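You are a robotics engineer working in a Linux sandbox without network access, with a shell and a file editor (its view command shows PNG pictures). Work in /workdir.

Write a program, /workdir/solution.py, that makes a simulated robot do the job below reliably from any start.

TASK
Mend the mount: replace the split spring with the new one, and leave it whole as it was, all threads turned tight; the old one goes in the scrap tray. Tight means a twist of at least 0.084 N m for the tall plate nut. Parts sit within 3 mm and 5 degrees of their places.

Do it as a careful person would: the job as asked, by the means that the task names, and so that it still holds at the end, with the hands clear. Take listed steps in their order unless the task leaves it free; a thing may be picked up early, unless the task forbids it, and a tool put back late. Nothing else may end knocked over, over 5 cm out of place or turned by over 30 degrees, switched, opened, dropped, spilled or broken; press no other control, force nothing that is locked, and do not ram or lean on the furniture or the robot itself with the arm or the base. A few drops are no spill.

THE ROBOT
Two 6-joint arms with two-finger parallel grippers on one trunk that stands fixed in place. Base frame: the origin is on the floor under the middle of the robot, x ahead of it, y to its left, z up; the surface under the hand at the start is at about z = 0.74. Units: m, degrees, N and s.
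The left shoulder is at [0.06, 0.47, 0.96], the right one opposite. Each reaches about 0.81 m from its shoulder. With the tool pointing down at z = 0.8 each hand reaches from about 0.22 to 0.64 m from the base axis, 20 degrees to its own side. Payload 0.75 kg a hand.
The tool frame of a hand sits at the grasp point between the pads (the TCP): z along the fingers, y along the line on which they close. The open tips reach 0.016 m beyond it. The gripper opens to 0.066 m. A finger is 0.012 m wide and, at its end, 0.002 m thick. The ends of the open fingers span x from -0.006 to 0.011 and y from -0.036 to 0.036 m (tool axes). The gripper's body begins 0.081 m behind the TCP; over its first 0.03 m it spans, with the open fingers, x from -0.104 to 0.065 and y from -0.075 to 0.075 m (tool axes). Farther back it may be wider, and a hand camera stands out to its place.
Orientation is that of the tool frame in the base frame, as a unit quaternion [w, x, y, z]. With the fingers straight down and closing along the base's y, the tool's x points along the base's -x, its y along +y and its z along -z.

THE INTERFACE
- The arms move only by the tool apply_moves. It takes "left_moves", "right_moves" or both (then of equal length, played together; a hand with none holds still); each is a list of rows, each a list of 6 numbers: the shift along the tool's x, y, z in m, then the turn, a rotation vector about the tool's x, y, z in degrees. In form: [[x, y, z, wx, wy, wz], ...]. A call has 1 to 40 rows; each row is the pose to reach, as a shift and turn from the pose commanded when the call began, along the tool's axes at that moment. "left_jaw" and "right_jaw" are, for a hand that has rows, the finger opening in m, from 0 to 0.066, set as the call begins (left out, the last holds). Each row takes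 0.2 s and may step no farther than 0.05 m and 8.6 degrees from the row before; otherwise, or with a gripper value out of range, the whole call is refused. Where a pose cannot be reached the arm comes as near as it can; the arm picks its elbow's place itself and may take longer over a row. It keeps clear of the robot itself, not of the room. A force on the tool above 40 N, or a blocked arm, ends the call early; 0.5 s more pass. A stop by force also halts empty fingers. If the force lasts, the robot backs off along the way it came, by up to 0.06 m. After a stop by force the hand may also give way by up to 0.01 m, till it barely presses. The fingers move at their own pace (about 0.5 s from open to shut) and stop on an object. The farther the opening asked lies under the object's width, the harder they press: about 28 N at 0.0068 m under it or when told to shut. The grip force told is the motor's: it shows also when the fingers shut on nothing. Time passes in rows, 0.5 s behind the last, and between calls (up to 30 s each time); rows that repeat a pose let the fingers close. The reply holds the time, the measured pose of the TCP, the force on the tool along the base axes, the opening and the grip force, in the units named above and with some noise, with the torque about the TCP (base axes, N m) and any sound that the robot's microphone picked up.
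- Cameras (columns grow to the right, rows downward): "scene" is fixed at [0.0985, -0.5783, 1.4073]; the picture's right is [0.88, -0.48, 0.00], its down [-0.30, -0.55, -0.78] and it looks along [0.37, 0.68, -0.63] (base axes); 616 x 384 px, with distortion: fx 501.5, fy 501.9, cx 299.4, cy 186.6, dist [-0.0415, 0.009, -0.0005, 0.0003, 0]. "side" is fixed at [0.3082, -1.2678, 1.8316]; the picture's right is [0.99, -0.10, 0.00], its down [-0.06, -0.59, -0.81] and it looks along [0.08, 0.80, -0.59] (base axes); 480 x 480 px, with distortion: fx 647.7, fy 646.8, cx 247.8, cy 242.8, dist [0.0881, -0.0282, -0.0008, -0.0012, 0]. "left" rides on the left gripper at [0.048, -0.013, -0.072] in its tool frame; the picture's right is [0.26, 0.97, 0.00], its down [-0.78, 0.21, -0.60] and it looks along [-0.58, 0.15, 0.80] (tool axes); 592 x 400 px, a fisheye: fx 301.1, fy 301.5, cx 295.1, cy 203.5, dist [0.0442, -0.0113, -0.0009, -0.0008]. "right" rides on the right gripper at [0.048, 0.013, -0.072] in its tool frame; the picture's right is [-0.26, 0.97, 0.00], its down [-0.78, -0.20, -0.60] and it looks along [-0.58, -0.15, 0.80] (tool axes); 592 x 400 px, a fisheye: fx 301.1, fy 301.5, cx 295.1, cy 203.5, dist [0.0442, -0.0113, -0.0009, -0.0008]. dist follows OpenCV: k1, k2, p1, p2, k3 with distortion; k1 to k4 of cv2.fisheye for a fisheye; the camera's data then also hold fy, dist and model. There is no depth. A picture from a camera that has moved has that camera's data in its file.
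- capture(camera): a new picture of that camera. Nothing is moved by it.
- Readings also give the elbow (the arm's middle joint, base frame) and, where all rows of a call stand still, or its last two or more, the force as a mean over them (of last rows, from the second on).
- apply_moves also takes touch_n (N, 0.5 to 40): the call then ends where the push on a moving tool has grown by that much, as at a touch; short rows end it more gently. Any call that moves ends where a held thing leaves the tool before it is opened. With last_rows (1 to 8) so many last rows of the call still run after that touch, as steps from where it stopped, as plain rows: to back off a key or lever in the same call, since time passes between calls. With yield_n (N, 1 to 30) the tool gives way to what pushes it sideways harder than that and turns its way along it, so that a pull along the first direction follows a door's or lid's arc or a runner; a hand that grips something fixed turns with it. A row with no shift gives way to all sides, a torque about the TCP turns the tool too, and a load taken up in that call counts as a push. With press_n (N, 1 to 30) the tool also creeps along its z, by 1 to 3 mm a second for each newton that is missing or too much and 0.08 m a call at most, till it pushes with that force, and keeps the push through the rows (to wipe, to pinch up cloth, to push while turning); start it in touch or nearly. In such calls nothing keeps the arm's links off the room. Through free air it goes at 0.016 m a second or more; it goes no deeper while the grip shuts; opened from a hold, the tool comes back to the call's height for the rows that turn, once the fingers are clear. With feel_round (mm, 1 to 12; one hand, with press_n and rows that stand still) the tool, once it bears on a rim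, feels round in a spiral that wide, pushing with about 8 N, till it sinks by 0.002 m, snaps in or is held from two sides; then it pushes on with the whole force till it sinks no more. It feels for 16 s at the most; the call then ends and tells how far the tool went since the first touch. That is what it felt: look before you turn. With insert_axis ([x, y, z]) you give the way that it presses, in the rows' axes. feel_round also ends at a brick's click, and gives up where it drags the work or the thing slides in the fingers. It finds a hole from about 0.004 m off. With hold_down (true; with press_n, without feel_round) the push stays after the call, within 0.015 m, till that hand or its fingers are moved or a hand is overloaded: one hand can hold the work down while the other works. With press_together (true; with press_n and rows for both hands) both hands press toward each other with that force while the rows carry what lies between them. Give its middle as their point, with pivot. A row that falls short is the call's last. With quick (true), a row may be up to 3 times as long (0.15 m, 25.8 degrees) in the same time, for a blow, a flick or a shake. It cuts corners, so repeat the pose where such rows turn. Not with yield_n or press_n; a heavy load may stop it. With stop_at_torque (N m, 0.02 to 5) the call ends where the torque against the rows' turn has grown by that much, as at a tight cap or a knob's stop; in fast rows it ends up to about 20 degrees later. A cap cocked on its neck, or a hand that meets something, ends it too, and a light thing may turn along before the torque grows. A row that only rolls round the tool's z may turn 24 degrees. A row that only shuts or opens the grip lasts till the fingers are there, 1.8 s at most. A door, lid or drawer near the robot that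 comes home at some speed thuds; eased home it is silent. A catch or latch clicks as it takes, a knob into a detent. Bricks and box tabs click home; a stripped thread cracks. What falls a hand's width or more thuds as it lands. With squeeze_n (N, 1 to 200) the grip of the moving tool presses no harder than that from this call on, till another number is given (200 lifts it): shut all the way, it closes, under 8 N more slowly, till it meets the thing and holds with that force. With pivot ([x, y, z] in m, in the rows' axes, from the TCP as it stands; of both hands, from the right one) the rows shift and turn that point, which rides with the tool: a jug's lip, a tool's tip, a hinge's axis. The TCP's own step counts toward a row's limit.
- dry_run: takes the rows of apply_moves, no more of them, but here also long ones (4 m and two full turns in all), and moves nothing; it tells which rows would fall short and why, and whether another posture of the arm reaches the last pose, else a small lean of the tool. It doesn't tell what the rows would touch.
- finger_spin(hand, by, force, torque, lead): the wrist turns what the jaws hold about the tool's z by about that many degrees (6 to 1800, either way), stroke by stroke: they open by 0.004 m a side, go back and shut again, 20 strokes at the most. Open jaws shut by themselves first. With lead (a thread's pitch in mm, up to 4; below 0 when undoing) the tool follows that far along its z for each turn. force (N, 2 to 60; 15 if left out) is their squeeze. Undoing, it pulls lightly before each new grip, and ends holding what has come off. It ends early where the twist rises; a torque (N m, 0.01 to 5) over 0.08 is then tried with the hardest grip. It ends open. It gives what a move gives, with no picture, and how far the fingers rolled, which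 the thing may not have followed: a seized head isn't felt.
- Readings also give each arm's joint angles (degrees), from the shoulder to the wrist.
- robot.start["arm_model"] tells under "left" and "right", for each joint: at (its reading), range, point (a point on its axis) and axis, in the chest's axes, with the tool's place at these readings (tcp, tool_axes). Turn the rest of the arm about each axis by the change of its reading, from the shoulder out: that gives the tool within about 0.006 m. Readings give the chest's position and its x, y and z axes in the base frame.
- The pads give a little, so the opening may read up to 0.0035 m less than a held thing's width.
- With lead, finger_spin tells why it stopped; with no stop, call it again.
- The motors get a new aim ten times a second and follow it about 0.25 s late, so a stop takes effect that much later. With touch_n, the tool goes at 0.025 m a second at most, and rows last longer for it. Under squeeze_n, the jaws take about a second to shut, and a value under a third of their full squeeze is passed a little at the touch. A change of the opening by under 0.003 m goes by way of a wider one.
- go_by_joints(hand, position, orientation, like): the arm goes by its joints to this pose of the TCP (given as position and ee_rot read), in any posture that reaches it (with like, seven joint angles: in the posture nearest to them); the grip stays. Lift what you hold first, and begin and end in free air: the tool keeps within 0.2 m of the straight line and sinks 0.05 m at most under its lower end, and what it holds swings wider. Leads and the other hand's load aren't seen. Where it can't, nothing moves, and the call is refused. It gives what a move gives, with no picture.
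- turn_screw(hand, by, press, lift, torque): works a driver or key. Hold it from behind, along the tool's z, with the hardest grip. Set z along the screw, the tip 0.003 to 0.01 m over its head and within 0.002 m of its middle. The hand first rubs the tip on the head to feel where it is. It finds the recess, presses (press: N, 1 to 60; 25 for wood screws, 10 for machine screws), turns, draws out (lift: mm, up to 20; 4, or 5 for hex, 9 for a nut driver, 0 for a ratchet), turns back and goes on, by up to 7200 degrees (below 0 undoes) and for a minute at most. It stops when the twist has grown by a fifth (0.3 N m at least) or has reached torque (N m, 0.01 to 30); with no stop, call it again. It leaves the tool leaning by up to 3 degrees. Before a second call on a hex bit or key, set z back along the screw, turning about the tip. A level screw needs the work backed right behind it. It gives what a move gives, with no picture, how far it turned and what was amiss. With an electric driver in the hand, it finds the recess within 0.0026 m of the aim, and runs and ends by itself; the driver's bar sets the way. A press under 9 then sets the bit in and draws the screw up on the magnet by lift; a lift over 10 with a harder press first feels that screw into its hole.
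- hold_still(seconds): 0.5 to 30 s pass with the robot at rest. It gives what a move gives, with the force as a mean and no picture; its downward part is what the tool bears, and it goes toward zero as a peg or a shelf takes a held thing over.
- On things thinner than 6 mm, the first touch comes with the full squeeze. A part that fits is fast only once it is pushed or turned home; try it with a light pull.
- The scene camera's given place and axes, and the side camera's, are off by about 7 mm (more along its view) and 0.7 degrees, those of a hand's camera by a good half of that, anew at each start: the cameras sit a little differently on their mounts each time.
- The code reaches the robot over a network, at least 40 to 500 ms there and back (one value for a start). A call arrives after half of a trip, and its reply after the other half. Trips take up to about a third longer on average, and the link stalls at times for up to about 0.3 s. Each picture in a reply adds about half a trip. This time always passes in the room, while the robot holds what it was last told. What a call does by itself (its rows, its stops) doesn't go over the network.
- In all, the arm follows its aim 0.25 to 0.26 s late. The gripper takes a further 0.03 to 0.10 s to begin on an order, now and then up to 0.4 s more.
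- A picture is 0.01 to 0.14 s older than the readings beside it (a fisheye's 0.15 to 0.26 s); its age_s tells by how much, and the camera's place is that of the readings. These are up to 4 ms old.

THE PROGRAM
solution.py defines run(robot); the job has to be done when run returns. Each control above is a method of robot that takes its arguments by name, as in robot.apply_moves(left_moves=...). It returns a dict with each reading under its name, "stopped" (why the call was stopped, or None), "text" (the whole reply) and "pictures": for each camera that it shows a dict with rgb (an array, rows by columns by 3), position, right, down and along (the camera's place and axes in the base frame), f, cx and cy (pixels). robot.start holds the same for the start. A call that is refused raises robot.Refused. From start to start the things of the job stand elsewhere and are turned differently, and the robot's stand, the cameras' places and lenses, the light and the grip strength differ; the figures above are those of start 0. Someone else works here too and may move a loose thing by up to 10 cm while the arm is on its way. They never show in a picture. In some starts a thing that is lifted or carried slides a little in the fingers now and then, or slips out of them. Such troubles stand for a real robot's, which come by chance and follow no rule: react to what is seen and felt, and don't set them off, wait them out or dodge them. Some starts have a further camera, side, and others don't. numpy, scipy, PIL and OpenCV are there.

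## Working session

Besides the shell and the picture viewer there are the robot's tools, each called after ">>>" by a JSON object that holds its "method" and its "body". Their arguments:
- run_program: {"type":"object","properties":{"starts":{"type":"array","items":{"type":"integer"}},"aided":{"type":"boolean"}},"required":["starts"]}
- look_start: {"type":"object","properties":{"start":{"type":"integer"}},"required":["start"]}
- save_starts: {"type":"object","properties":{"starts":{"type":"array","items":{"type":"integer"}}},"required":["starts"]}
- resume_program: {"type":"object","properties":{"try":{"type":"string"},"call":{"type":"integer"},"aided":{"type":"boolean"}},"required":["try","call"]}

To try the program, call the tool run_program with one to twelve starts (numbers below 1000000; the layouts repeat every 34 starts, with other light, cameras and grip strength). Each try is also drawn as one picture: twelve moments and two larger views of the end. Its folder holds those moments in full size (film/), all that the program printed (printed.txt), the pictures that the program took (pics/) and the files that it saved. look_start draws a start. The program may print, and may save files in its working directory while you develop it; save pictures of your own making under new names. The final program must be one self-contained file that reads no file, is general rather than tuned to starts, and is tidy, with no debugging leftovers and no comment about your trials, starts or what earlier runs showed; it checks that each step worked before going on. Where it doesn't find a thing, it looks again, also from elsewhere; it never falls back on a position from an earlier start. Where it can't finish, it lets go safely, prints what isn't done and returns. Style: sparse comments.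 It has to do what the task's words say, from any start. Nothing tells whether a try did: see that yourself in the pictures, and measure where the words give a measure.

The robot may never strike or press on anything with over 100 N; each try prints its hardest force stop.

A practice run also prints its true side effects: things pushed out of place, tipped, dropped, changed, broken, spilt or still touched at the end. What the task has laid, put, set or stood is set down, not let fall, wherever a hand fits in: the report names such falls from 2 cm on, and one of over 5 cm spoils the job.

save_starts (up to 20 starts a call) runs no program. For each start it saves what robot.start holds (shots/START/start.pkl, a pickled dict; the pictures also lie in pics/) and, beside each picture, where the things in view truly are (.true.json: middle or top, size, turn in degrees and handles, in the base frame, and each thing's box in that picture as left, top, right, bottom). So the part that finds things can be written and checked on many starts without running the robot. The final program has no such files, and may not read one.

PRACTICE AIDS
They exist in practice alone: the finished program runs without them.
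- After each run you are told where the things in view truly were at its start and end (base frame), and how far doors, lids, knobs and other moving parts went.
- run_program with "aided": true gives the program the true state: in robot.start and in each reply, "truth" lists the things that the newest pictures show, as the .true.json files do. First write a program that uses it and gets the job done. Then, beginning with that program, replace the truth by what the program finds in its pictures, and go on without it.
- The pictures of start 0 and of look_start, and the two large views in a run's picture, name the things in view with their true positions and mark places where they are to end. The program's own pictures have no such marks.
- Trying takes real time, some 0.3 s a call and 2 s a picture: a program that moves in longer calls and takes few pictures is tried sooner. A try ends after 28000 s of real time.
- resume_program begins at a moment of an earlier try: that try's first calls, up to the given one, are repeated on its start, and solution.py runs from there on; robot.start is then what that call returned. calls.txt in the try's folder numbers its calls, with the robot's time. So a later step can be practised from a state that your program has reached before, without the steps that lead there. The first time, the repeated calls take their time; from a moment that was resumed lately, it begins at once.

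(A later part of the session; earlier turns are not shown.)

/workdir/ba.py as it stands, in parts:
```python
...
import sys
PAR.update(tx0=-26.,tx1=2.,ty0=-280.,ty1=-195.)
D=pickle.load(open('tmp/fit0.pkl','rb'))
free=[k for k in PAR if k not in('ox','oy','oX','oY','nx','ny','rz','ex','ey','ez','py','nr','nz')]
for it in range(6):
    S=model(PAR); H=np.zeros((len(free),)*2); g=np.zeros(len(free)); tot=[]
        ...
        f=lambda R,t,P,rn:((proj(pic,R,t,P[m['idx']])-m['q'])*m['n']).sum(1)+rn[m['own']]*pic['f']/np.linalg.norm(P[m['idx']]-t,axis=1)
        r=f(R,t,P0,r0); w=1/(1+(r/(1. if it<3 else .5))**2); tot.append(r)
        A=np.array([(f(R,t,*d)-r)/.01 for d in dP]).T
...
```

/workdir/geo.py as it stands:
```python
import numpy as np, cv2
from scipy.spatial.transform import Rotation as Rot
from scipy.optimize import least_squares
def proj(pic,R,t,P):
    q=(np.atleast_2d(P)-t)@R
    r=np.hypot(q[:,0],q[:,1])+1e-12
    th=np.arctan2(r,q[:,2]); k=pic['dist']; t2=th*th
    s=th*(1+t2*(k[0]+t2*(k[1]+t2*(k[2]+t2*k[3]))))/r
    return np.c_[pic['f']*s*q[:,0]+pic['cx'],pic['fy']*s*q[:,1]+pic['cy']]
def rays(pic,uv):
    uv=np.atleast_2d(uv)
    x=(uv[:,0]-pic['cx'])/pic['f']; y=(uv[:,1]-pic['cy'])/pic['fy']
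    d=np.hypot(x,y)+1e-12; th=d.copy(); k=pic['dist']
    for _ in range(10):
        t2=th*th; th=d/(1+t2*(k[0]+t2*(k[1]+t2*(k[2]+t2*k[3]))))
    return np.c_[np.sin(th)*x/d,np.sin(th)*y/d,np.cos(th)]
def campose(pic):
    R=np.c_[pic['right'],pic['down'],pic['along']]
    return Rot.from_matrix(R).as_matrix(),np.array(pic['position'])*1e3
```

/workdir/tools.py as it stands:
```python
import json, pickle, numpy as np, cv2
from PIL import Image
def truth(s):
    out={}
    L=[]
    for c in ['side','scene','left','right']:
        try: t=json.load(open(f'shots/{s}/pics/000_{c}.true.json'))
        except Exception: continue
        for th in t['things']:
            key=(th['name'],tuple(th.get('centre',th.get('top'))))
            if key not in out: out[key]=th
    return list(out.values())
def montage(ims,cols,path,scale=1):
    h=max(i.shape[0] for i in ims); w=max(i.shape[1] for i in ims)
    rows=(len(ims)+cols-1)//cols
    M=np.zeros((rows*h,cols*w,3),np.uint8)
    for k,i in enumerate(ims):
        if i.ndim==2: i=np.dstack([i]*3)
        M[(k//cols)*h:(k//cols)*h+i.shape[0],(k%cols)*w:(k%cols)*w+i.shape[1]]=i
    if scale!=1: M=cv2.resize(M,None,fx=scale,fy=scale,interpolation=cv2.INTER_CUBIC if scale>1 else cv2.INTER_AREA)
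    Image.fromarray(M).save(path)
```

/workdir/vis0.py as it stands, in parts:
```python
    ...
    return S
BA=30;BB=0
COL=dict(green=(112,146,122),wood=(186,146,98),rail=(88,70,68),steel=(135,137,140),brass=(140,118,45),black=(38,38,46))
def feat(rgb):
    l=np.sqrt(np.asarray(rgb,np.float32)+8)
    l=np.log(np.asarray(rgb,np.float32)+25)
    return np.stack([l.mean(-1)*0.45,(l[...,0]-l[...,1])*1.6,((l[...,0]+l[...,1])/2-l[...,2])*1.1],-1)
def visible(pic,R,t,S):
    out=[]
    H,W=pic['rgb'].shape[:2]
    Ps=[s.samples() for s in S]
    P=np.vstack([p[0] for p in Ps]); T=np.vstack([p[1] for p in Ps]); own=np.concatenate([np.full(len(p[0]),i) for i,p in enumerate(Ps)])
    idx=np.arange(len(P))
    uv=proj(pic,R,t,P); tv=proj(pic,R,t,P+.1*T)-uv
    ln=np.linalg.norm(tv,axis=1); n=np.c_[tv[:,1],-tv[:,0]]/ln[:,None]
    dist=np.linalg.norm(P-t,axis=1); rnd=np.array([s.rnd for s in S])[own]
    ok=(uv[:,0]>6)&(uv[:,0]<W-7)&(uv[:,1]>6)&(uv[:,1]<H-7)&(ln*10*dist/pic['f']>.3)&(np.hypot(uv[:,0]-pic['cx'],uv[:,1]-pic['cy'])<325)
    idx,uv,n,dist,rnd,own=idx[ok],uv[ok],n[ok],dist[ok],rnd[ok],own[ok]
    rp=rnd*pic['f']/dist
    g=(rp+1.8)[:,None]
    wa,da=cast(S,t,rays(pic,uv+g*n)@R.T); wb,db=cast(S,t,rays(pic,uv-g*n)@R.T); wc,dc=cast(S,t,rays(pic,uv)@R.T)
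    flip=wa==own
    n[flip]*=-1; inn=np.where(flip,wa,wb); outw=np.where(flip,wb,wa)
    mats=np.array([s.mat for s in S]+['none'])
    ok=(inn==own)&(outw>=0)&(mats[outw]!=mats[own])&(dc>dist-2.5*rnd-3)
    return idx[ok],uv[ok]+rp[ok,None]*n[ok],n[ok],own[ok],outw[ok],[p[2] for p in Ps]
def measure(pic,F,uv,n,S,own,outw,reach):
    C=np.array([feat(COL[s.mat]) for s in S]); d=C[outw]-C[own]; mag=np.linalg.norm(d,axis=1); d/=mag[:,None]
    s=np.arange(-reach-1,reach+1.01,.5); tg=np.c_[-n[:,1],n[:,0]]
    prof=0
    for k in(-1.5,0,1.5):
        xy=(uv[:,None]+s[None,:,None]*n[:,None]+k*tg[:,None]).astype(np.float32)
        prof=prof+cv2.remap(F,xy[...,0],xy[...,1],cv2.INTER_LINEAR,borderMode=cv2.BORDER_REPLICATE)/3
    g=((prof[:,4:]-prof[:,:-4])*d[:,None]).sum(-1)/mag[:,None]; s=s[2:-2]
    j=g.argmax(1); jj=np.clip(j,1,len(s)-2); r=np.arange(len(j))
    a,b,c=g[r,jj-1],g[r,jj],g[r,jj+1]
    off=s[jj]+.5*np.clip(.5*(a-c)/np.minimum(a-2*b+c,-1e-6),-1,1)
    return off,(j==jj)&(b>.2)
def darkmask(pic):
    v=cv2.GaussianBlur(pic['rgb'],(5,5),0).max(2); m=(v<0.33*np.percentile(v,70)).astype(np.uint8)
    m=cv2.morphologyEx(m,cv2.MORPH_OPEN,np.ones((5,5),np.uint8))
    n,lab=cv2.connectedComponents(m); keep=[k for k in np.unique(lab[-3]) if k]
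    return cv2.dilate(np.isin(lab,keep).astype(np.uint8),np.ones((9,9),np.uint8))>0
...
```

View /workdir/tmp/a.png

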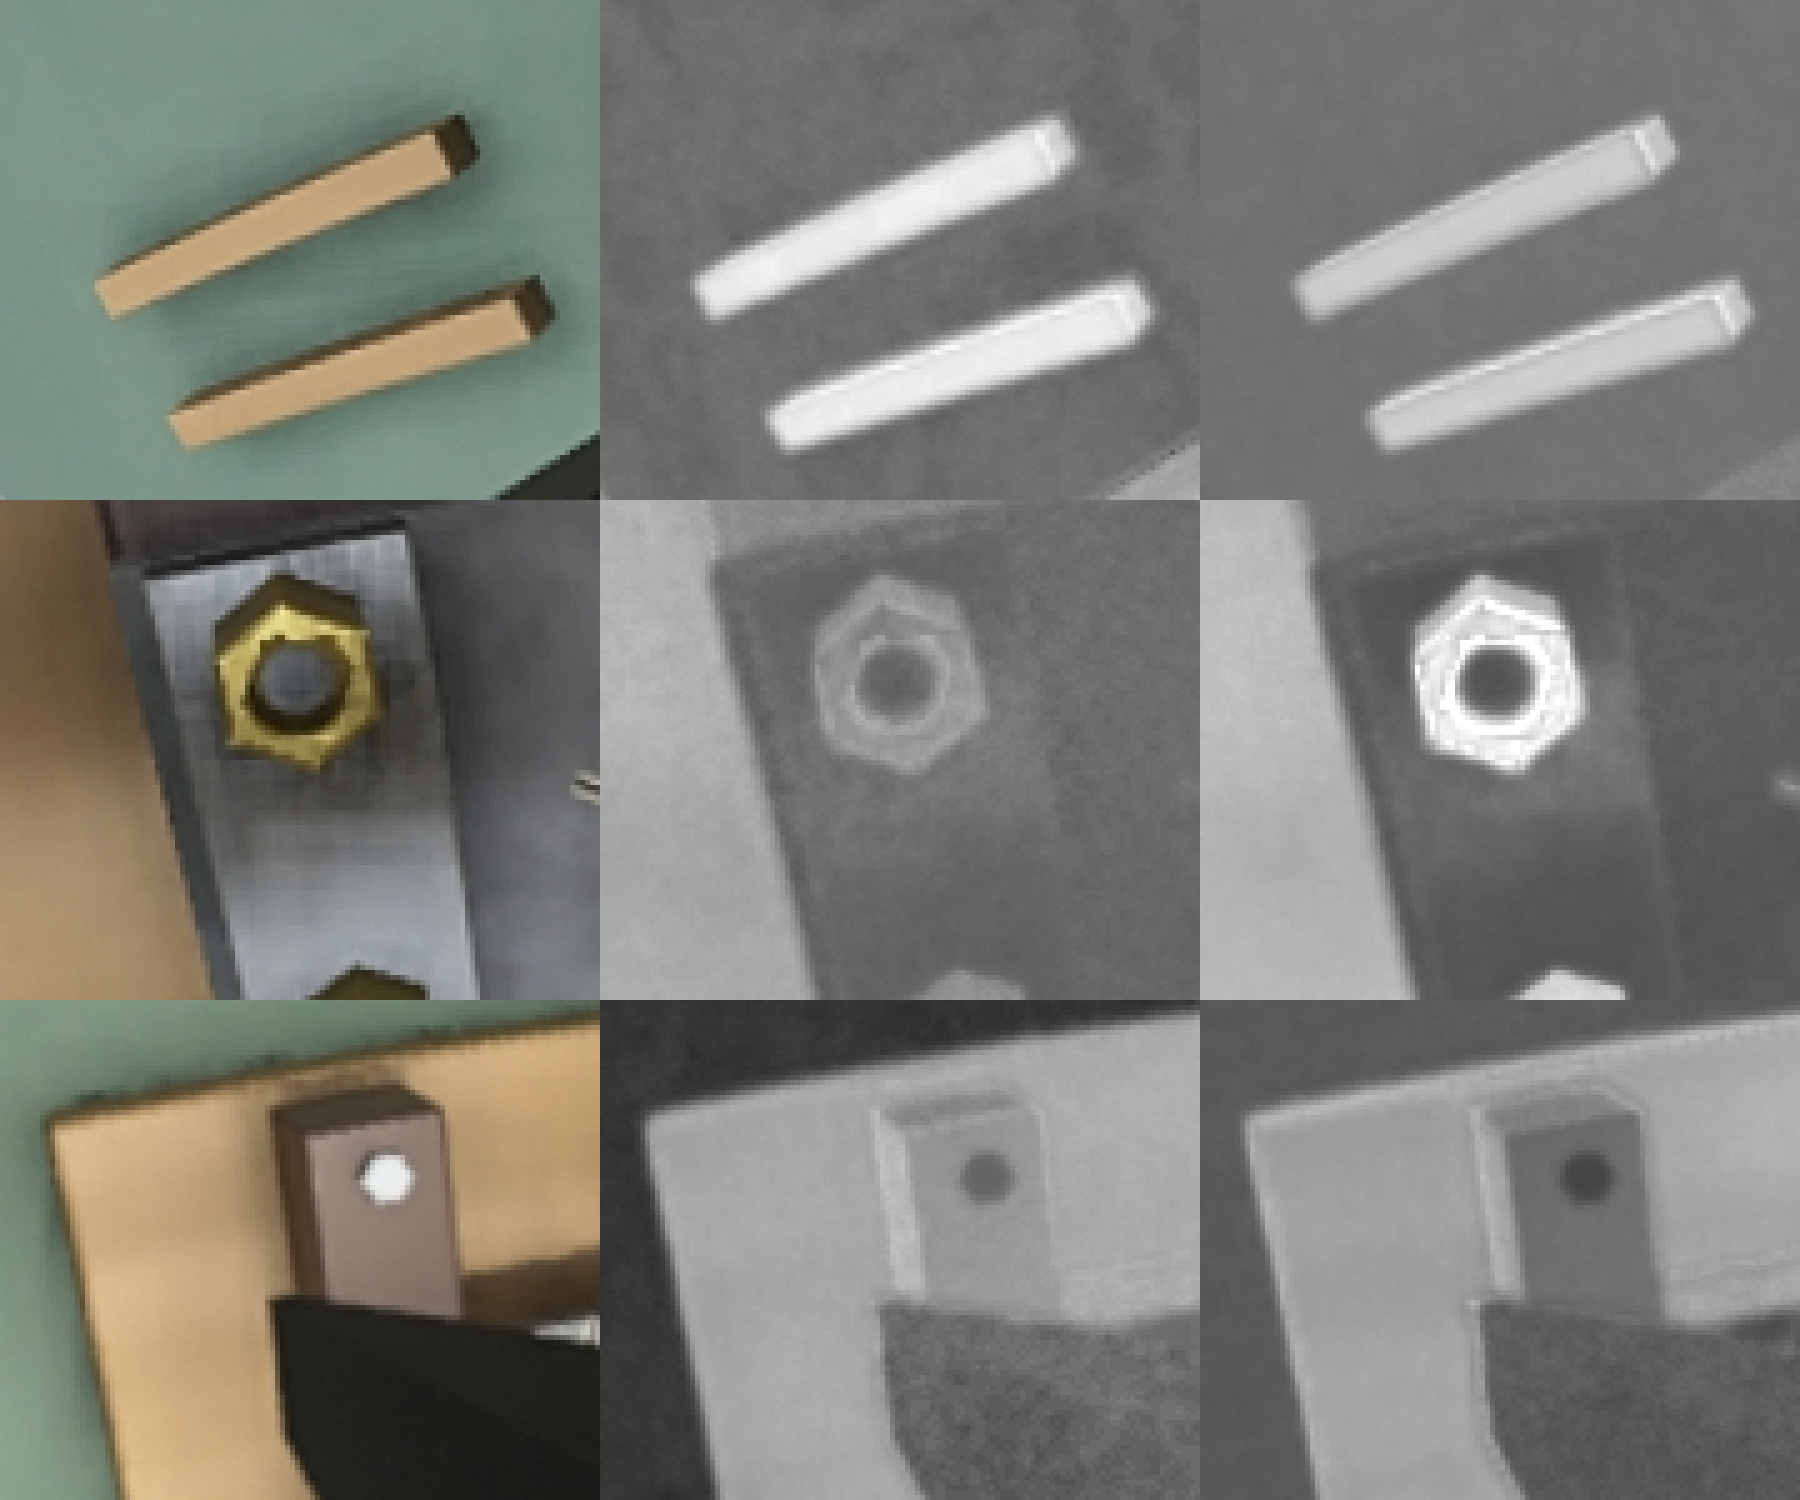

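```bash
cd /workdir; python3 - <<'E'
s=open('vis0.py').read()
a=s.index('def feat(rgb)'); b=s.index('def visible')
s=s[:a]+'''def feat(rgb):
    l=np.log(np.asarray(rgb,np.float32)+15)
    return np.stack([l.mean(-1)*0.35,(l[...,0]-l[...,1])*1.8,((l[...,0]+l[...,1])/2-l[...,2])*1.1],-1)
'''+s[b:]
a=s.index('def measure('); b=s.index('def darkmask')
s=s[:a]+'''def profile(F,uv,n,s):
    tg=np.c_[-n[:,1],n[:,0]]; prof=0
    for k in(-1.5,-.5,.5,1.5):
        xy=(uv[:,None]+s[None,:,None]*n[:,None]+k*tg[:,None]).astype(np.float32)
        prof=prof+cv2.remap(F,xy[...,0],xy[...,1],cv2.INTER_LINEAR,borderMode=cv2.BORDER_REPLICATE)/4
    return prof
def peak(g,s):
    j=g.argmax(1); jj=np.clip(j,1,len(s)-2); r=np.arange(len(j))
    a,b,c=g[r,jj-1],g[r,jj],g[r,jj+1]
    return s[jj]+(s[1]-s[0])*np.clip(.5*(a-c)/np.minimum(a-2*b+c,-1e-6),-1,1),np.where(j==jj,b,0)
def measure(pic,F,uv,n,S,own,outw,reach):
    C=np.array([feat(COL[s.mat]) for s in S]); d=C[outw]-C[own]; mag=np.linalg.norm(d,axis=1); d/=mag[:,None]
    s=np.arange(-reach-1.5,reach+1.51,.5); prof=profile(F,uv,n,s)
    off,h=peak(((prof[:,6:]-prof[:,:-6])*d[:,None]).sum(-1)/mag[:,None],s[3:-3])
    s=np.arange(-2.25,2.3,.25); prof=profile(pic['rgb'].astype(np.float32),uv+off[:,None]*n,n,s)
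    fine,h2=peak(np.linalg.norm(prof[:,6:]-prof[:,:-6],axis=2),s[3:-3])
    return off+fine,(h>.25)&(h2>6)
'''+s[b:]
s=s.replace('BA=30;BB=0','BA=0;BB=0')
open('vis0.py','w').write(s)
s=open('ba.py').read()
s=s.replace("PAR.update(tx0=-26.,tx1=2.,ty0=-280.,ty1=-195.)","PAR.update(tx0=-25.,tx1=2.,ty0=-283.,ty1=-197.,tw=4.,bz=16.,bR=5.5,bh=3.,kz=34.,dz=36.,dy=78.,dR=13.,ky0=58.,ky1=92.,sw=12.,ly=-46.,br=.8)")
s=s.replace("'nr','nz')","'nr','nz','tz','ky0','pw')").replace("*1.3","*1.1").replace("range(6)","range(8)")
s=s.replace("    if it","    if it")
s=s.replace("D=pickle.load(open('tmp/fit0.pkl','rb'))","D=pickle.load(open('tmp/ba.pkl','rb'))[1]")
s=s.replace("r=f(R,t,P0,r0); w=1/(1+(r/(1. if it<3 else .5))**2)","r=f(R,t,P0,r0); w=(4 if j<13 else 1)/(1+(r/(1. if it<3 else .5))**2)")
open('ba.py','w').write(s)
E
python3 ba.py
```

```text
0 0.4078478925260186 3.605171473412252
1 0.1971217359035119 0.6309509937218009
2 0.19024705870090147 0.40122098215658786
3 0.18248387249191933 0.19543123044282223
4 0.18129329855528684 0.2091731604950156
5 0.1786546486292027 0.2924977175322787
6 0.17768422278804247 0.22227083443352733
7 0.1775687012053453 0.1456877844364226
{'bx': (84.35, 0.03), 'by': (109.09, 0.04), 'bz': (16.6, 0.1), 'br': (-0.51, 0.13), 'lx': (79.66, 0.04), 'lw': (15.78, 0.02), 'ly': (-46.05, 0.02), 'sx': (61.8, 0.07), 'sw': (12.7, 0.03), 'sy': (45.93, 0.03), 'rr': (1.01, 0.04), 'lbx': (68.08, 0.04), 'lby': (-45.99, 0.04), 'sbx': (53.13, 0.04), 'sby': (46.02, 0.04), 'bh': (3.98, 0.06), 'bR': (5.32, 0.02), 'kx': (17.65, 0.07), 'ky1': (92.2, 0.1), 'kz': (36.52, 0.07), 'dy': (78.23, 0.04), 'dR': (12.64, 0.02), 'dz': (36.54, 0.08), 'tx0': (-28.95, 0.03), 'tx1': (-1.02, 0.03), 'tw': (3.58, 0.01), 'ty0': (-284.38, 0.1), 'ty1': (-195.49, 0.08), 'hx': (28.75, 0.02), 'hy': (61.34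, 0.03), 'nR': (7.5, 0.01), 'ew': (28.92, 0.02), 'el': (61.24, 0.03)}
```

View /workdir/tmp/a.png

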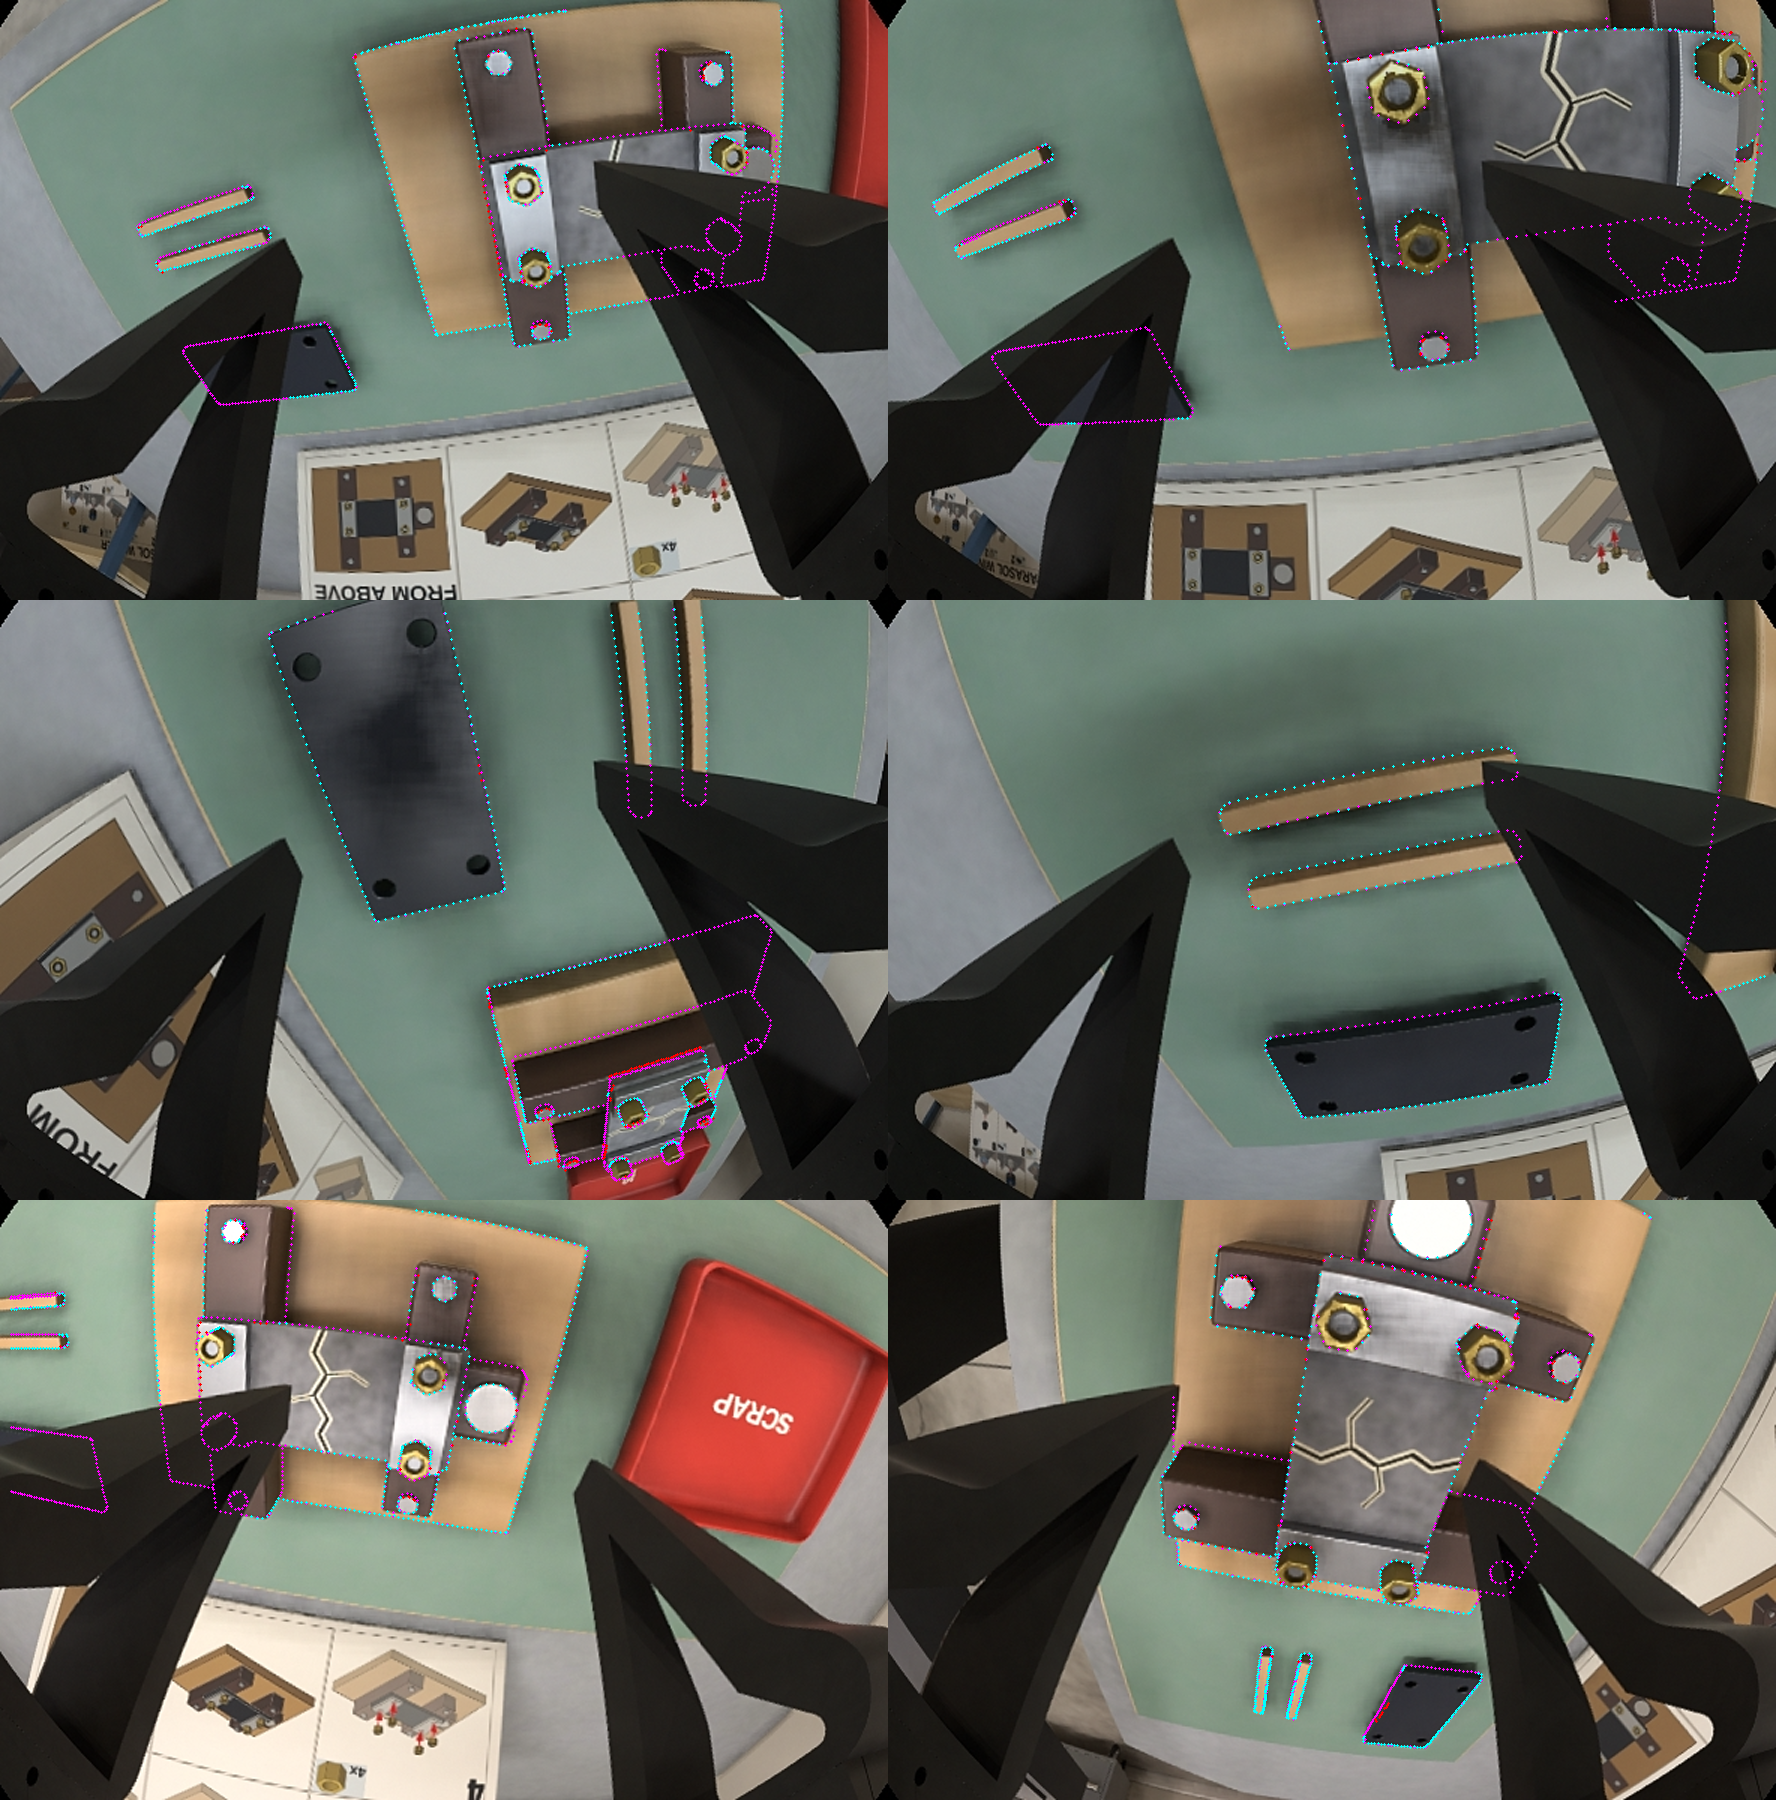

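```bash
cd /workdir; python3 -c "
from tools import *
from vis0 import *
L=pickle.load(open('runs/003_start0/log.pkl','rb'))
ims=[]
for i in (8,2,3,12):
    c=(255*(L[i][3]['rgb']/255.)**.45).astype(np.uint8)
    c=np.clip((c.astype(float)-50)*2.2,0,255).astype(np.uint8)
    c=cv2.resize(c,None,fx=1.6,fy=1.6,interpolation=cv2.INTER_CUBIC)
    ims.append(c)
montage(ims,2,'tmp/a.png')
for l in L[:4]+L[9:10]:
    r=l[1]; h=l[0]; w,x,y,z=r[h+'_ee_rot']; Q=Rot.from_quat([x,y,z,w]).as_matrix(); p=np.array(r[h+'_position'])*1e3
    R,t=campose(l[3]); print(h,r[h+'_gripper_width'],(Q.T@(t-p)).round(2),(Q.T@R).T.round(4).tolist())
for h in ('left','right'):
  A=[];B=[]
  for s in range(34):
    r=pickle.load(open(f'shots/{s}/start.pkl','rb'))
    w,x,y,z=r[h+'_ee_rot']; Q=Rot.from_quat([x,y,z,w]).as_matrix(); p=np.array(r[h+'_position'])*1e3
    R,t=campose(r['pictures'][h]); A.append(Q.T@(t-p)); B.append(Q.T@R)
  print(h,np.mean(A,0).round(2),np.std(A,0).round(2),np.mean(B,0).T.round(4).tolist(),np.std(B,0).max())
"
```

```text
right 0.0659 [ 47.98  12.61 -72.88] [[-0.2551, 0.9669, -0.0004], [-0.7767, -0.2052, -0.5955], [-0.5759, -0.1517, 0.8033]]
right 0.0659 [ 48.12  12.77 -72.91] [[-0.2548, 0.967, -0.0007], [-0.7768, -0.2051, -0.5954], [-0.5759, -0.1511, 0.8035]]
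right 0.0238 [ 48.03  12.69 -73.23] [[-0.2569, 0.9664, -0.0021], [-0.7768, -0.2078, -0.5945], [-0.575, -0.1511, 0.8041]]
right 0.0003 [ 47.91  12.75 -73.05] [[-0.2551, 0.9669, -0.0009], [-0.7773, -0.2056, -0.5946], [-0.5751, -0.151, 0.8041]]
left 0.0661 [ 48.07 -12.91 -72.43] [[0.2578, 0.9662, -0.0001], [-0.7768, 0.2072, -0.5947], [-0.5746, 0.1534, 0.8039]]
left [ 48.23 -12.88 -72.49] [0.17 0.22 0.16] [[0.2564, 0.9666, -0.0004], [-0.7758, 0.2055, -0.5965], [-0.5765, 0.1533, 0.8026]] 0.0011690167680820463
right [ 48.3   12.85 -73.07] [0.22 0.23 0.2 ] [[-0.2562, 0.9666, 0.0003], [-0.7759, -0.2055, -0.5964], [-0.5765, -0.153, 0.8027]] 0.0010983258502521586
```

View /workdir/tmp/a.png

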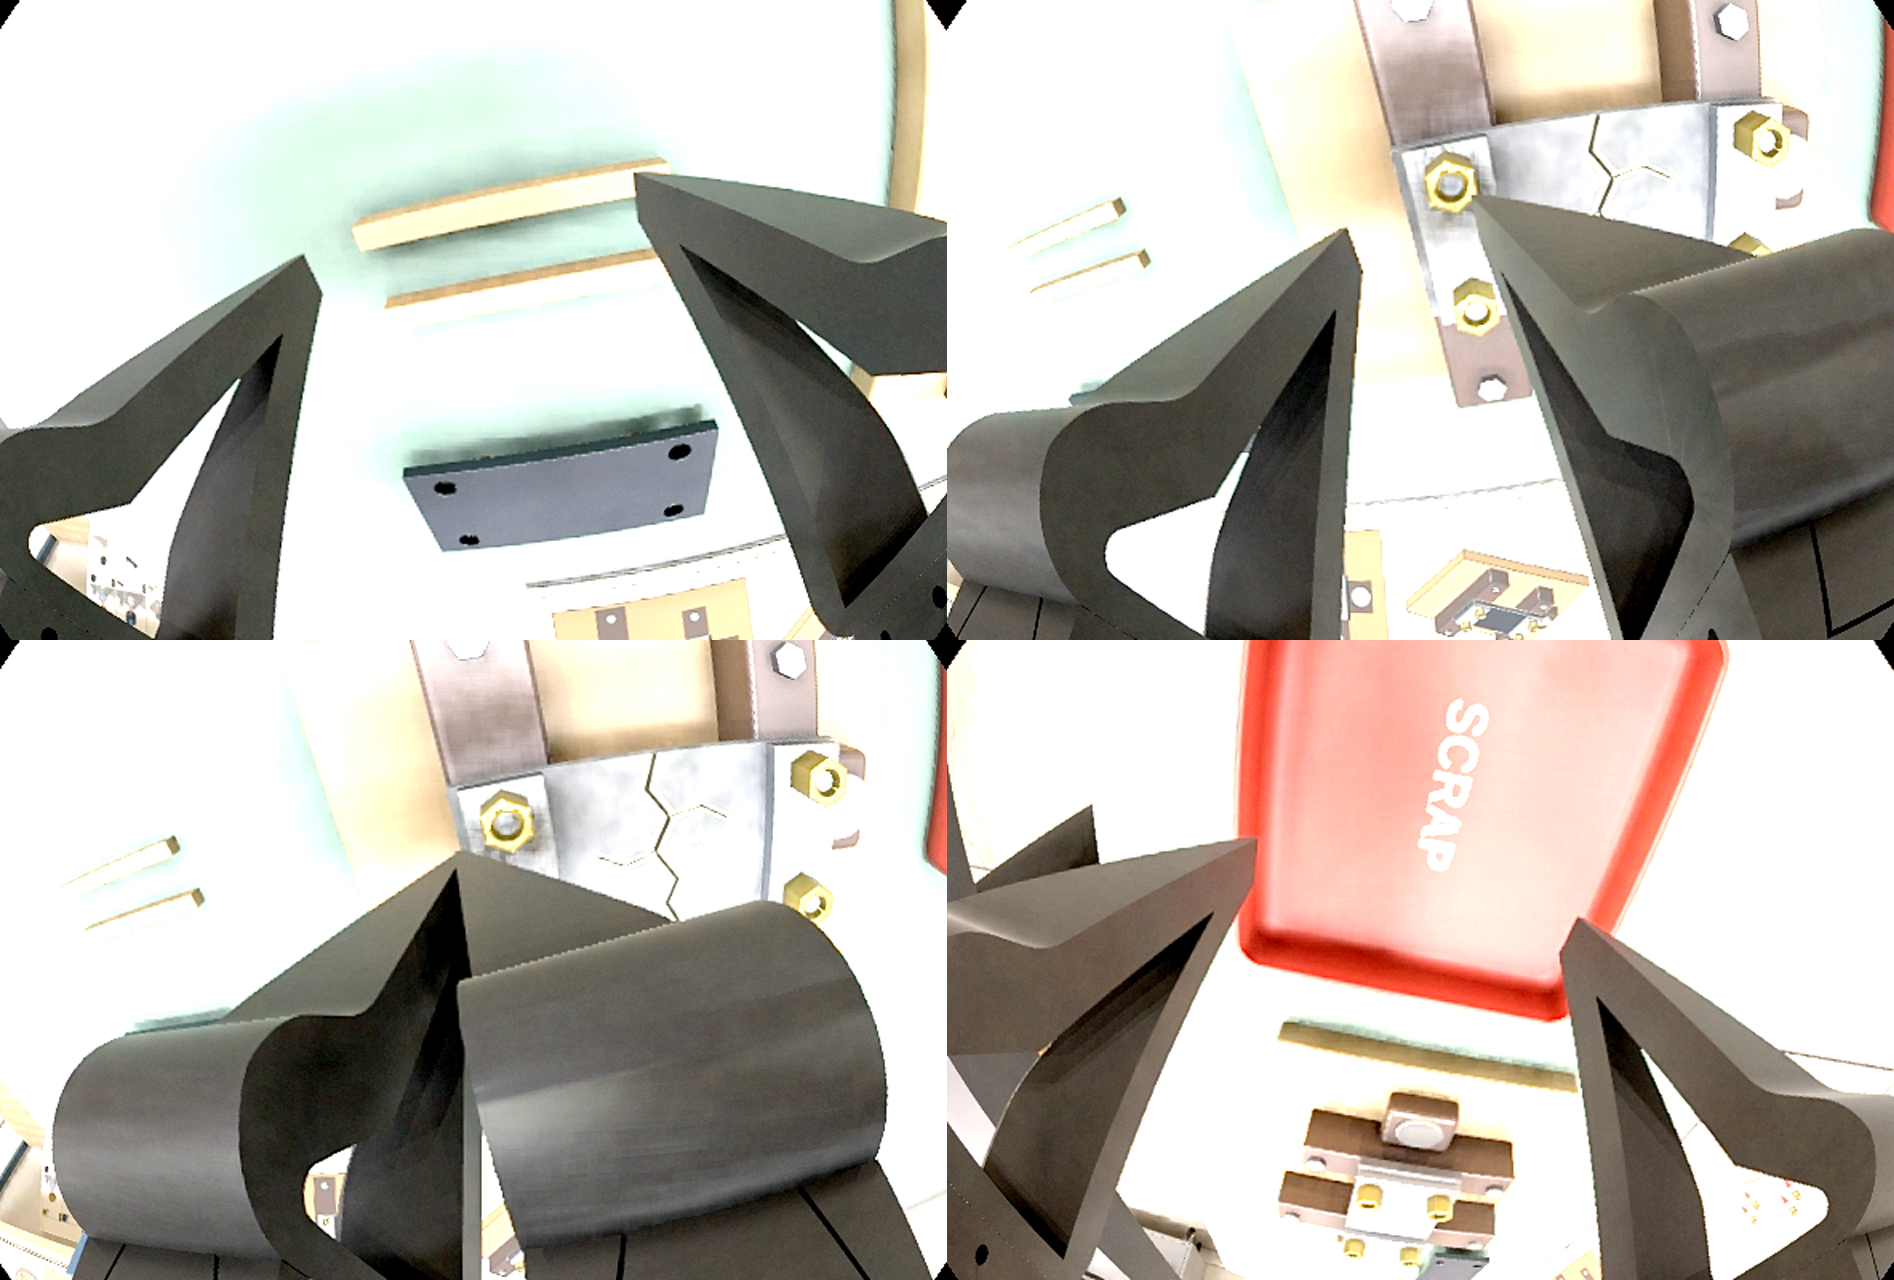

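```bash
cd /workdir; cat > fing.py <<'E'
from vis0 import *
from tools import *
L=pickle.load(open('runs/003_start0/log.pkl','rb'))
def nominal(h):
    s=1 if h=='right' else -1
    R=np.array([[-.2563*s,.9666,0],[-.7759,-.2055*s,-.5964],[-.5765,-.1531*s,.8026]]).T
    return Rot.from_matrix(R).as_matrix(),np.array([48.25,12.87*s,-72.8])
f=lambda x,y:np.array([(x+.5)/1.6-.5,(y+.5)/1.6-.5])
pic=L[8][3]; R,t=nominal('right')
def tri(obs):
    def res(x): return np.concatenate([proj(pic,R,t,[x[0],s*(w/2+x[1])+x[3],x[2]])[0]-u for s,w,u in obs])
    s=least_squares(res,[0,0,16,0]); print(s.x.round(2),res(s.x).round(1))
tri([(-1,65.9,f(303,255)),(1,65.9,f(636,173)),(-1,23.8,f(397,229)),(1,23.8,f(527,196))])
tri([(-1,65.9,f(322,294)),(1,65.9,f(639,219)),(-1,23.8,f(415,271))])
print('notch'); tri([(-1,65.9,f(281,335)),(1,65.9,f(680,243)),(-1,23.8,f(1336-947,310)),(1,23.8,f(1502-947,270))])
print('knee'); tri([(-1,65.9,f(105,424)),(1,65.9,f(855,262)),(-1,23.8,f(1190-947,401)),(1,23.8,f(1590-947,313)),(-1,.3,f(360,1015-640))])
E
python3 fing.py
```

```text
[13.79  0.97 12.1   1.46] [-0.2 -0.  -0.1  0.3  0.1 -0.4  0.2  0.1]
[ 4.61  0.3  10.79  1.52] [-0.1 -0.2  0.1  0.7 -0.1 -0.5]
notch
[ 8.16  2.14 -7.08  1.67] [ 0.3 -0.8  0.6  0.9 -0.6 -1.  -0.2  0.7]
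knee
[ 24.68   5.8  -43.31   2.4 ] [ 2.2 -2.   3.9  2.7  1.1 -3.3 -1.9  1.7 -2.6 -0.4]
```

```bash
cd /workdir; cat > fing.py <<'E'
from vis0 import *
from tools import *
L=pickle.load(open('runs/003_start0/log.pkl','rb'))
def nominal(h):
    s=1 if h=='right' else -1
    R=np.array([[-.2563*s,.9666,0],[-.7759,-.2055*s,-.5964],[-.5765,-.1531*s,.8026]]).T
    return Rot.from_matrix(R).as_matrix(),np.array([48.25,12.87*s,-72.8])
groups=[('right',[(L[i][3],L[i][1]['right_gripper_width']*1e3) for i in(8,2,3,5)])]
for s in range(34):
    r=pickle.load(open(f'shots/{s}/start.pkl','rb'))
    for h in('left','right'):
        if (s,h)!=(0,'right'): groups.append((h,[(r['pictures'][h],66.)]))
def lines(p):
    return [(np.array([p[0],p[1],14.]),np.array([p[2],p[3],-14.])),
            (np.array([p[4],p[5],14.]),np.array([p[6],p[7],-30.])),
            (np.array([4.5,p[8],p[9]]),np.array([-2.5,p[8],p[10]]))]
def samples(p,w,h):
    P=[];T=[];I=[]
    for s in(-1,1):
        for k,((a,b),n) in enumerate(zip(lines(p),(24,30,10))):
            if k and (w<10 or (w<45 and k==2 and s==(1 if h=='right' else -1))): continue
            m=np.array([1,s,1]); o=np.array([0,s*w/2,0])
            P.append((a+(b-a)*np.linspace(0,1,n)[:,None])*m+o); T.append(np.tile((b-a)*m/np.linalg.norm(b-a),(n,1))); I.append(np.tile(np.array([3,1,-2.])*m+o,(n,1)))
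    return np.vstack(P),np.vstack(T),np.vstack(I)
def normals(pic,R,t,P,T,I):
    uv=proj(pic,R,t,P); tv=proj(pic,R,t,P+.1*T)-uv; n=np.c_[tv[:,1],-tv[:,0]]; n/=np.linalg.norm(n,axis=1)[:,None]
    n*=np.sign(((uv-proj(pic,R,t,I))*n).sum(1))[:,None]
    return uv,n
def meas(pic,uv,n,reach):
    Y=pic['rgb'].astype(np.float32).mean(2,keepdims=True); F=np.log(Y+20)
    s=np.arange(-reach-1.5,reach+1.51,.5); pr=profile(F[...,0],uv,n,s)
    off,h=peak(pr[:,6:]-pr[:,:-6],s[3:-3])
    s=np.arange(-2.25,2.3,.25); pr=profile(Y[...,0],uv+off[:,None]*n,n,s)
    fine,h2=peak(pr[:,6:]-pr[:,:-6],s[3:-3])
    return uv+(off+fine)[:,None]*n,(h>.2)&(h2>6)
# first guess from start 0, shifted by its offset
pic=L[8][3]; R,t=nominal('right'); t0=t+[-7.8,-1.5,4.3]
f=lambda x,y:np.array([(x+.5)/1.6-.5,(y+.5)/1.6-.5])
obs=[(0,-1,65.9,f(200,322)),(0,-1,65.9,f(80,400)),(0,1,65.9,f(750,187)),(0,1,65.9,f(900,210)),(0,-1,.3,f(350,928-640)),(0,1,.3,f(600,897-640)),(0,-1,.3,f(250,1002-640)),
     (1,-1,65.9,f(305,380)),(1,-1,65.9,f(280,550)),(1,1,65.9,f(700,345)),(1,1,65.9,f(780,530)),(1,-1,23.8,f(1350-947,450)),(1,1,23.8,f(1560-947,450))]
def res(x):
    p=np.r_[x,.3,16,15]; out=[]
    for k,s,w,u in obs:
        a,b=[(q*[1,s,1]+[0,s*w/2,0]-t0)@R for q in lines(p)[k]]; nn=np.cross(a,b); out.append(300*rays(pic,u)[0]@nn/np.linalg.norm(nn))
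    return np.r_[out,.3*(x[[0,1,4,5]]-[6.3,2.5,-3.3,.3])]
s=least_squares(res,[6,2,12,15,-4,0,-8,3]); print(s.x.round(2),res(s.x).round(1)); p=np.r_[s.x,.3,16.2,15.2]
X=[]
for h,G in groups:
    R,t=nominal(h); pic,w=G[0]
    F=np.log(cv2.GaussianBlur(pic['rgb'].astype(np.float32).mean(2),(0,0),1.5)+20); gx=cv2.Sobel(F,-1,1,0); gy=cv2.Sobel(F,-1,0,1)
    P,T,I=samples(p,w,h); uv,n=normals(pic,R,t,P,T,I)
    g=np.arange(-10,10.1,1); W=np.array(np.meshgrid(g,g,g)).reshape(3,-1).T
    u=proj(pic,R,t,(P[None]-W[:,None]).reshape(-1,3)).reshape(len(W),-1,2).astype(np.float32)
    sc=np.clip(cv2.remap(gx,u[...,0],u[...,1],0)*n[:,0]+cv2.remap(gy,u[...,0],u[...,1],0)*n[:,1],-1,1.5).mean(1)
    X.append(np.r_[0,0,0,W[sc.argmax()]])
X=np.array(X,float)
for it in range(7):
    M=[]
    for (h,G),x in zip(groups,X):
        R,t=nominal(h); R=Rot.from_rotvec(np.radians(x[:3])).as_matrix()@R; t=t+x[3:]; m=[]
        for pic,w in G:
            P,T,I=samples(p,w,h); uv,n=normals(pic,R,t,P,T,I); q,ok=meas(pic,uv,n,5 if it<3 else 2); m.append((q,n,ok))
        M.append(m)
    def rg(j,p,x):
        h,G=groups[j]; R,t=nominal(h); R=Rot.from_rotvec(np.radians(x[:3])).as_matrix()@R; t=t+x[3:]
        return np.concatenate([(((proj(pic,R,t,samples(p,w,h)[0])-q)*n).sum(1))[ok] for (pic,w),(q,n,ok) in zip(G,M[j])])
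    N=11+6*len(X); H=np.zeros((N,N)); g=np.zeros(N); allr=[]
    for j in range(len(X)):
        r=rg(j,p,X[j]); w=1/(1+(r/(1 if it<3 else .4))**2)/.3**2; allr.append(r)
        J=np.array([(rg(j,p+e[:11],X[j]+e[11:])-r)/.01 for e in np.eye(17)*.01]).T; ii=np.r_[0:11,11+6*j:17+6*j]
        H[np.ix_(ii,ii)]+=J.T@(J*w[:,None]); g[ii]+=J.T@(w*r)
        pr=1/np.array([.4,.4,.4,4,4,4])**2; H[ii[11:],ii[11:]]+=pr; g[ii[11:]]+=pr*X[j]
    d=-np.linalg.solve(H+1e-3*np.eye(N),g); p=p+d[:11]; X+=d[11:].reshape(-1,6)
    print(it,np.median(abs(np.concatenate(allr))).round(3),p.round(2).tolist())
print(X.mean(0).round(2),X.std(0).round(2)); print(X[:12].round(2)); print([ (abs(r)<.5).sum() for r in allr])
print(np.sqrt(np.diag(np.linalg.inv(H)))[:23].round(2))
pickle.dump((p,X),open('tmp/fing.pkl','wb'))
ims=[]
for j,k in((0,0),(0,1),(1,0),(5,0)):
    h,G=groups[j]; x=X[j]; R,t=nominal(h); R=Rot.from_rotvec(np.radians(x[:3])).as_matrix()@R; t=t+x[3:]; pic,w=G[k]
    im=cv2.resize(pic['rgb'],None,fx=1.5,fy=1.5)
    for u in proj(pic,R,t,samples(p,w,h)[0]): cv2.circle(im,tuple(((u+.5)*1.5-.5).round().astype(int).tolist()),1,(255,0,255),-1)
    ims.append(im)
montage(ims,2,'tmp/a.png')
E
python3 fing.py
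```

```text
[  5.26   3.94  11.57  14.42  -3.34  -0.03 -22.32   5.74] [-1.3 -0.9 -1.6 -3.4 -0.9 -0.2 -2.2  1.   2.2  2.2  1.9 -0.9 -2.3 -0.3
  0.4 -0.  -0.1]
0 0.916 [8.87, 2.93, 14.74, 14.2, -2.21, 0.41, -17.7, 4.56, 0.25, 15.84, 15.94]
1 0.101 [9.05, 2.56, 14.88, 13.97, -2.0, 0.33, -17.74, 4.63, 0.24, 16.4, 15.78]
2 0.086 [9.14, 2.32, 14.96, 13.73, -1.98, 0.33, -17.74, 4.64, 0.26, 16.48, 15.77]
3 0.087 [9.08, 2.49, 14.91, 13.89, -2.03, 0.35, -17.79, 4.66, 0.28, 16.45, 15.98]
4 0.08 [9.0, 2.72, 14.81, 14.19, -2.05, 0.35, -17.87, 4.69, 0.26, 16.37, 16.01]
5 0.081 [8.9, 3.01, 14.66, 14.62, -2.06, 0.35, -17.95, 4.73, 0.23, 16.27, 15.97]
6 0.08 [8.85, 3.15, 14.61, 14.8, -2.07, 0.35, -17.99, 4.74, 0.22, 16.24, 15.94]
[-0.09 -0.   -0.03 -0.   -0.02 -0.  ] [0.24 0.26 0.24 2.73 2.4  3.95]
[[-0.4  -0.13 -0.14 -5.49 -2.08  4.3 ]
 [ 0.15  0.25 -0.28 -0.55  1.26  3.7 ]
 [-0.29  0.21 -0.2   6.58  0.7  -3.8 ]
 [-0.31  0.44 -0.32  2.89  3.47 -1.73]
 [ 0.01  0.33 -0.67  1.71  3.54  2.94]
 [-0.13  0.21  0.07  0.55  1.32 -1.3 ]
 [ 0.07 -0.15  0.03 -2.96  2.23  0.22]
 [-0.08  0.62 -0.22  2.5   1.67 -1.81]
 [-0.13 -0.01  0.11 -2.26 -1.71  4.96]
 [ 0.17  0.15  0.35  1.51  1.56 -1.88]
 [-0.09 -0.2  -0.38 -2.32 -1.22  3.56]
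 [-0.29 -0.02 -0.07 -0.19  1.08 -1.02]]
[np.int64(347), np.int64(125), np.int64(123), np.int64(121), np.int64(122), np.int64(125), np.int64(120), np.int64(126), np.int64(125), np.int64(126), np.int64(120), np.int64(124), np.int64(125), np.int64(126), np.int64(125), np.int64(121), np.int64(123), np.int64(125), np.int64(124), np.int64(124), np.int64(117), np.int64(122), np.int64(122), np.int64(125), np.int64(121), np.int64(125), np.int64(123), np.int64(123), np.int64(126), np.int64(125), np.int64(121), np.int64(124), np.int64(117), np.int64(119), np.int64(125), np.int64(121), np.int64(125), np.int64(120), np.int64(124), np.int64(119), np.int64(126), np.int64(122), np.int64(123), np.int64(121), np.int64(115), np.int64(121), np.int64(123), np.int64(126), np.int64(122), np.int64(123), np.int64(122), np.int64(124), np.int64(124), np.int64(123), np.int64(125), np.int64(124), np.int64(123), np.int64(121), np.int64(123), np.int64(123), np.int64(117), np.int64(126), np.int64(120), np.int64(115), np.int64(125), np.int64(121), np.int64(124), np.int64(125)]
[0.5  0.23 0.5  0.24 0.52 0.06 0.52 0.06 0.03 0.5  0.5  0.03 0.06 0.02
 0.49 0.06 0.49 0.06 0.08 0.05 0.49 0.13 0.49]
```

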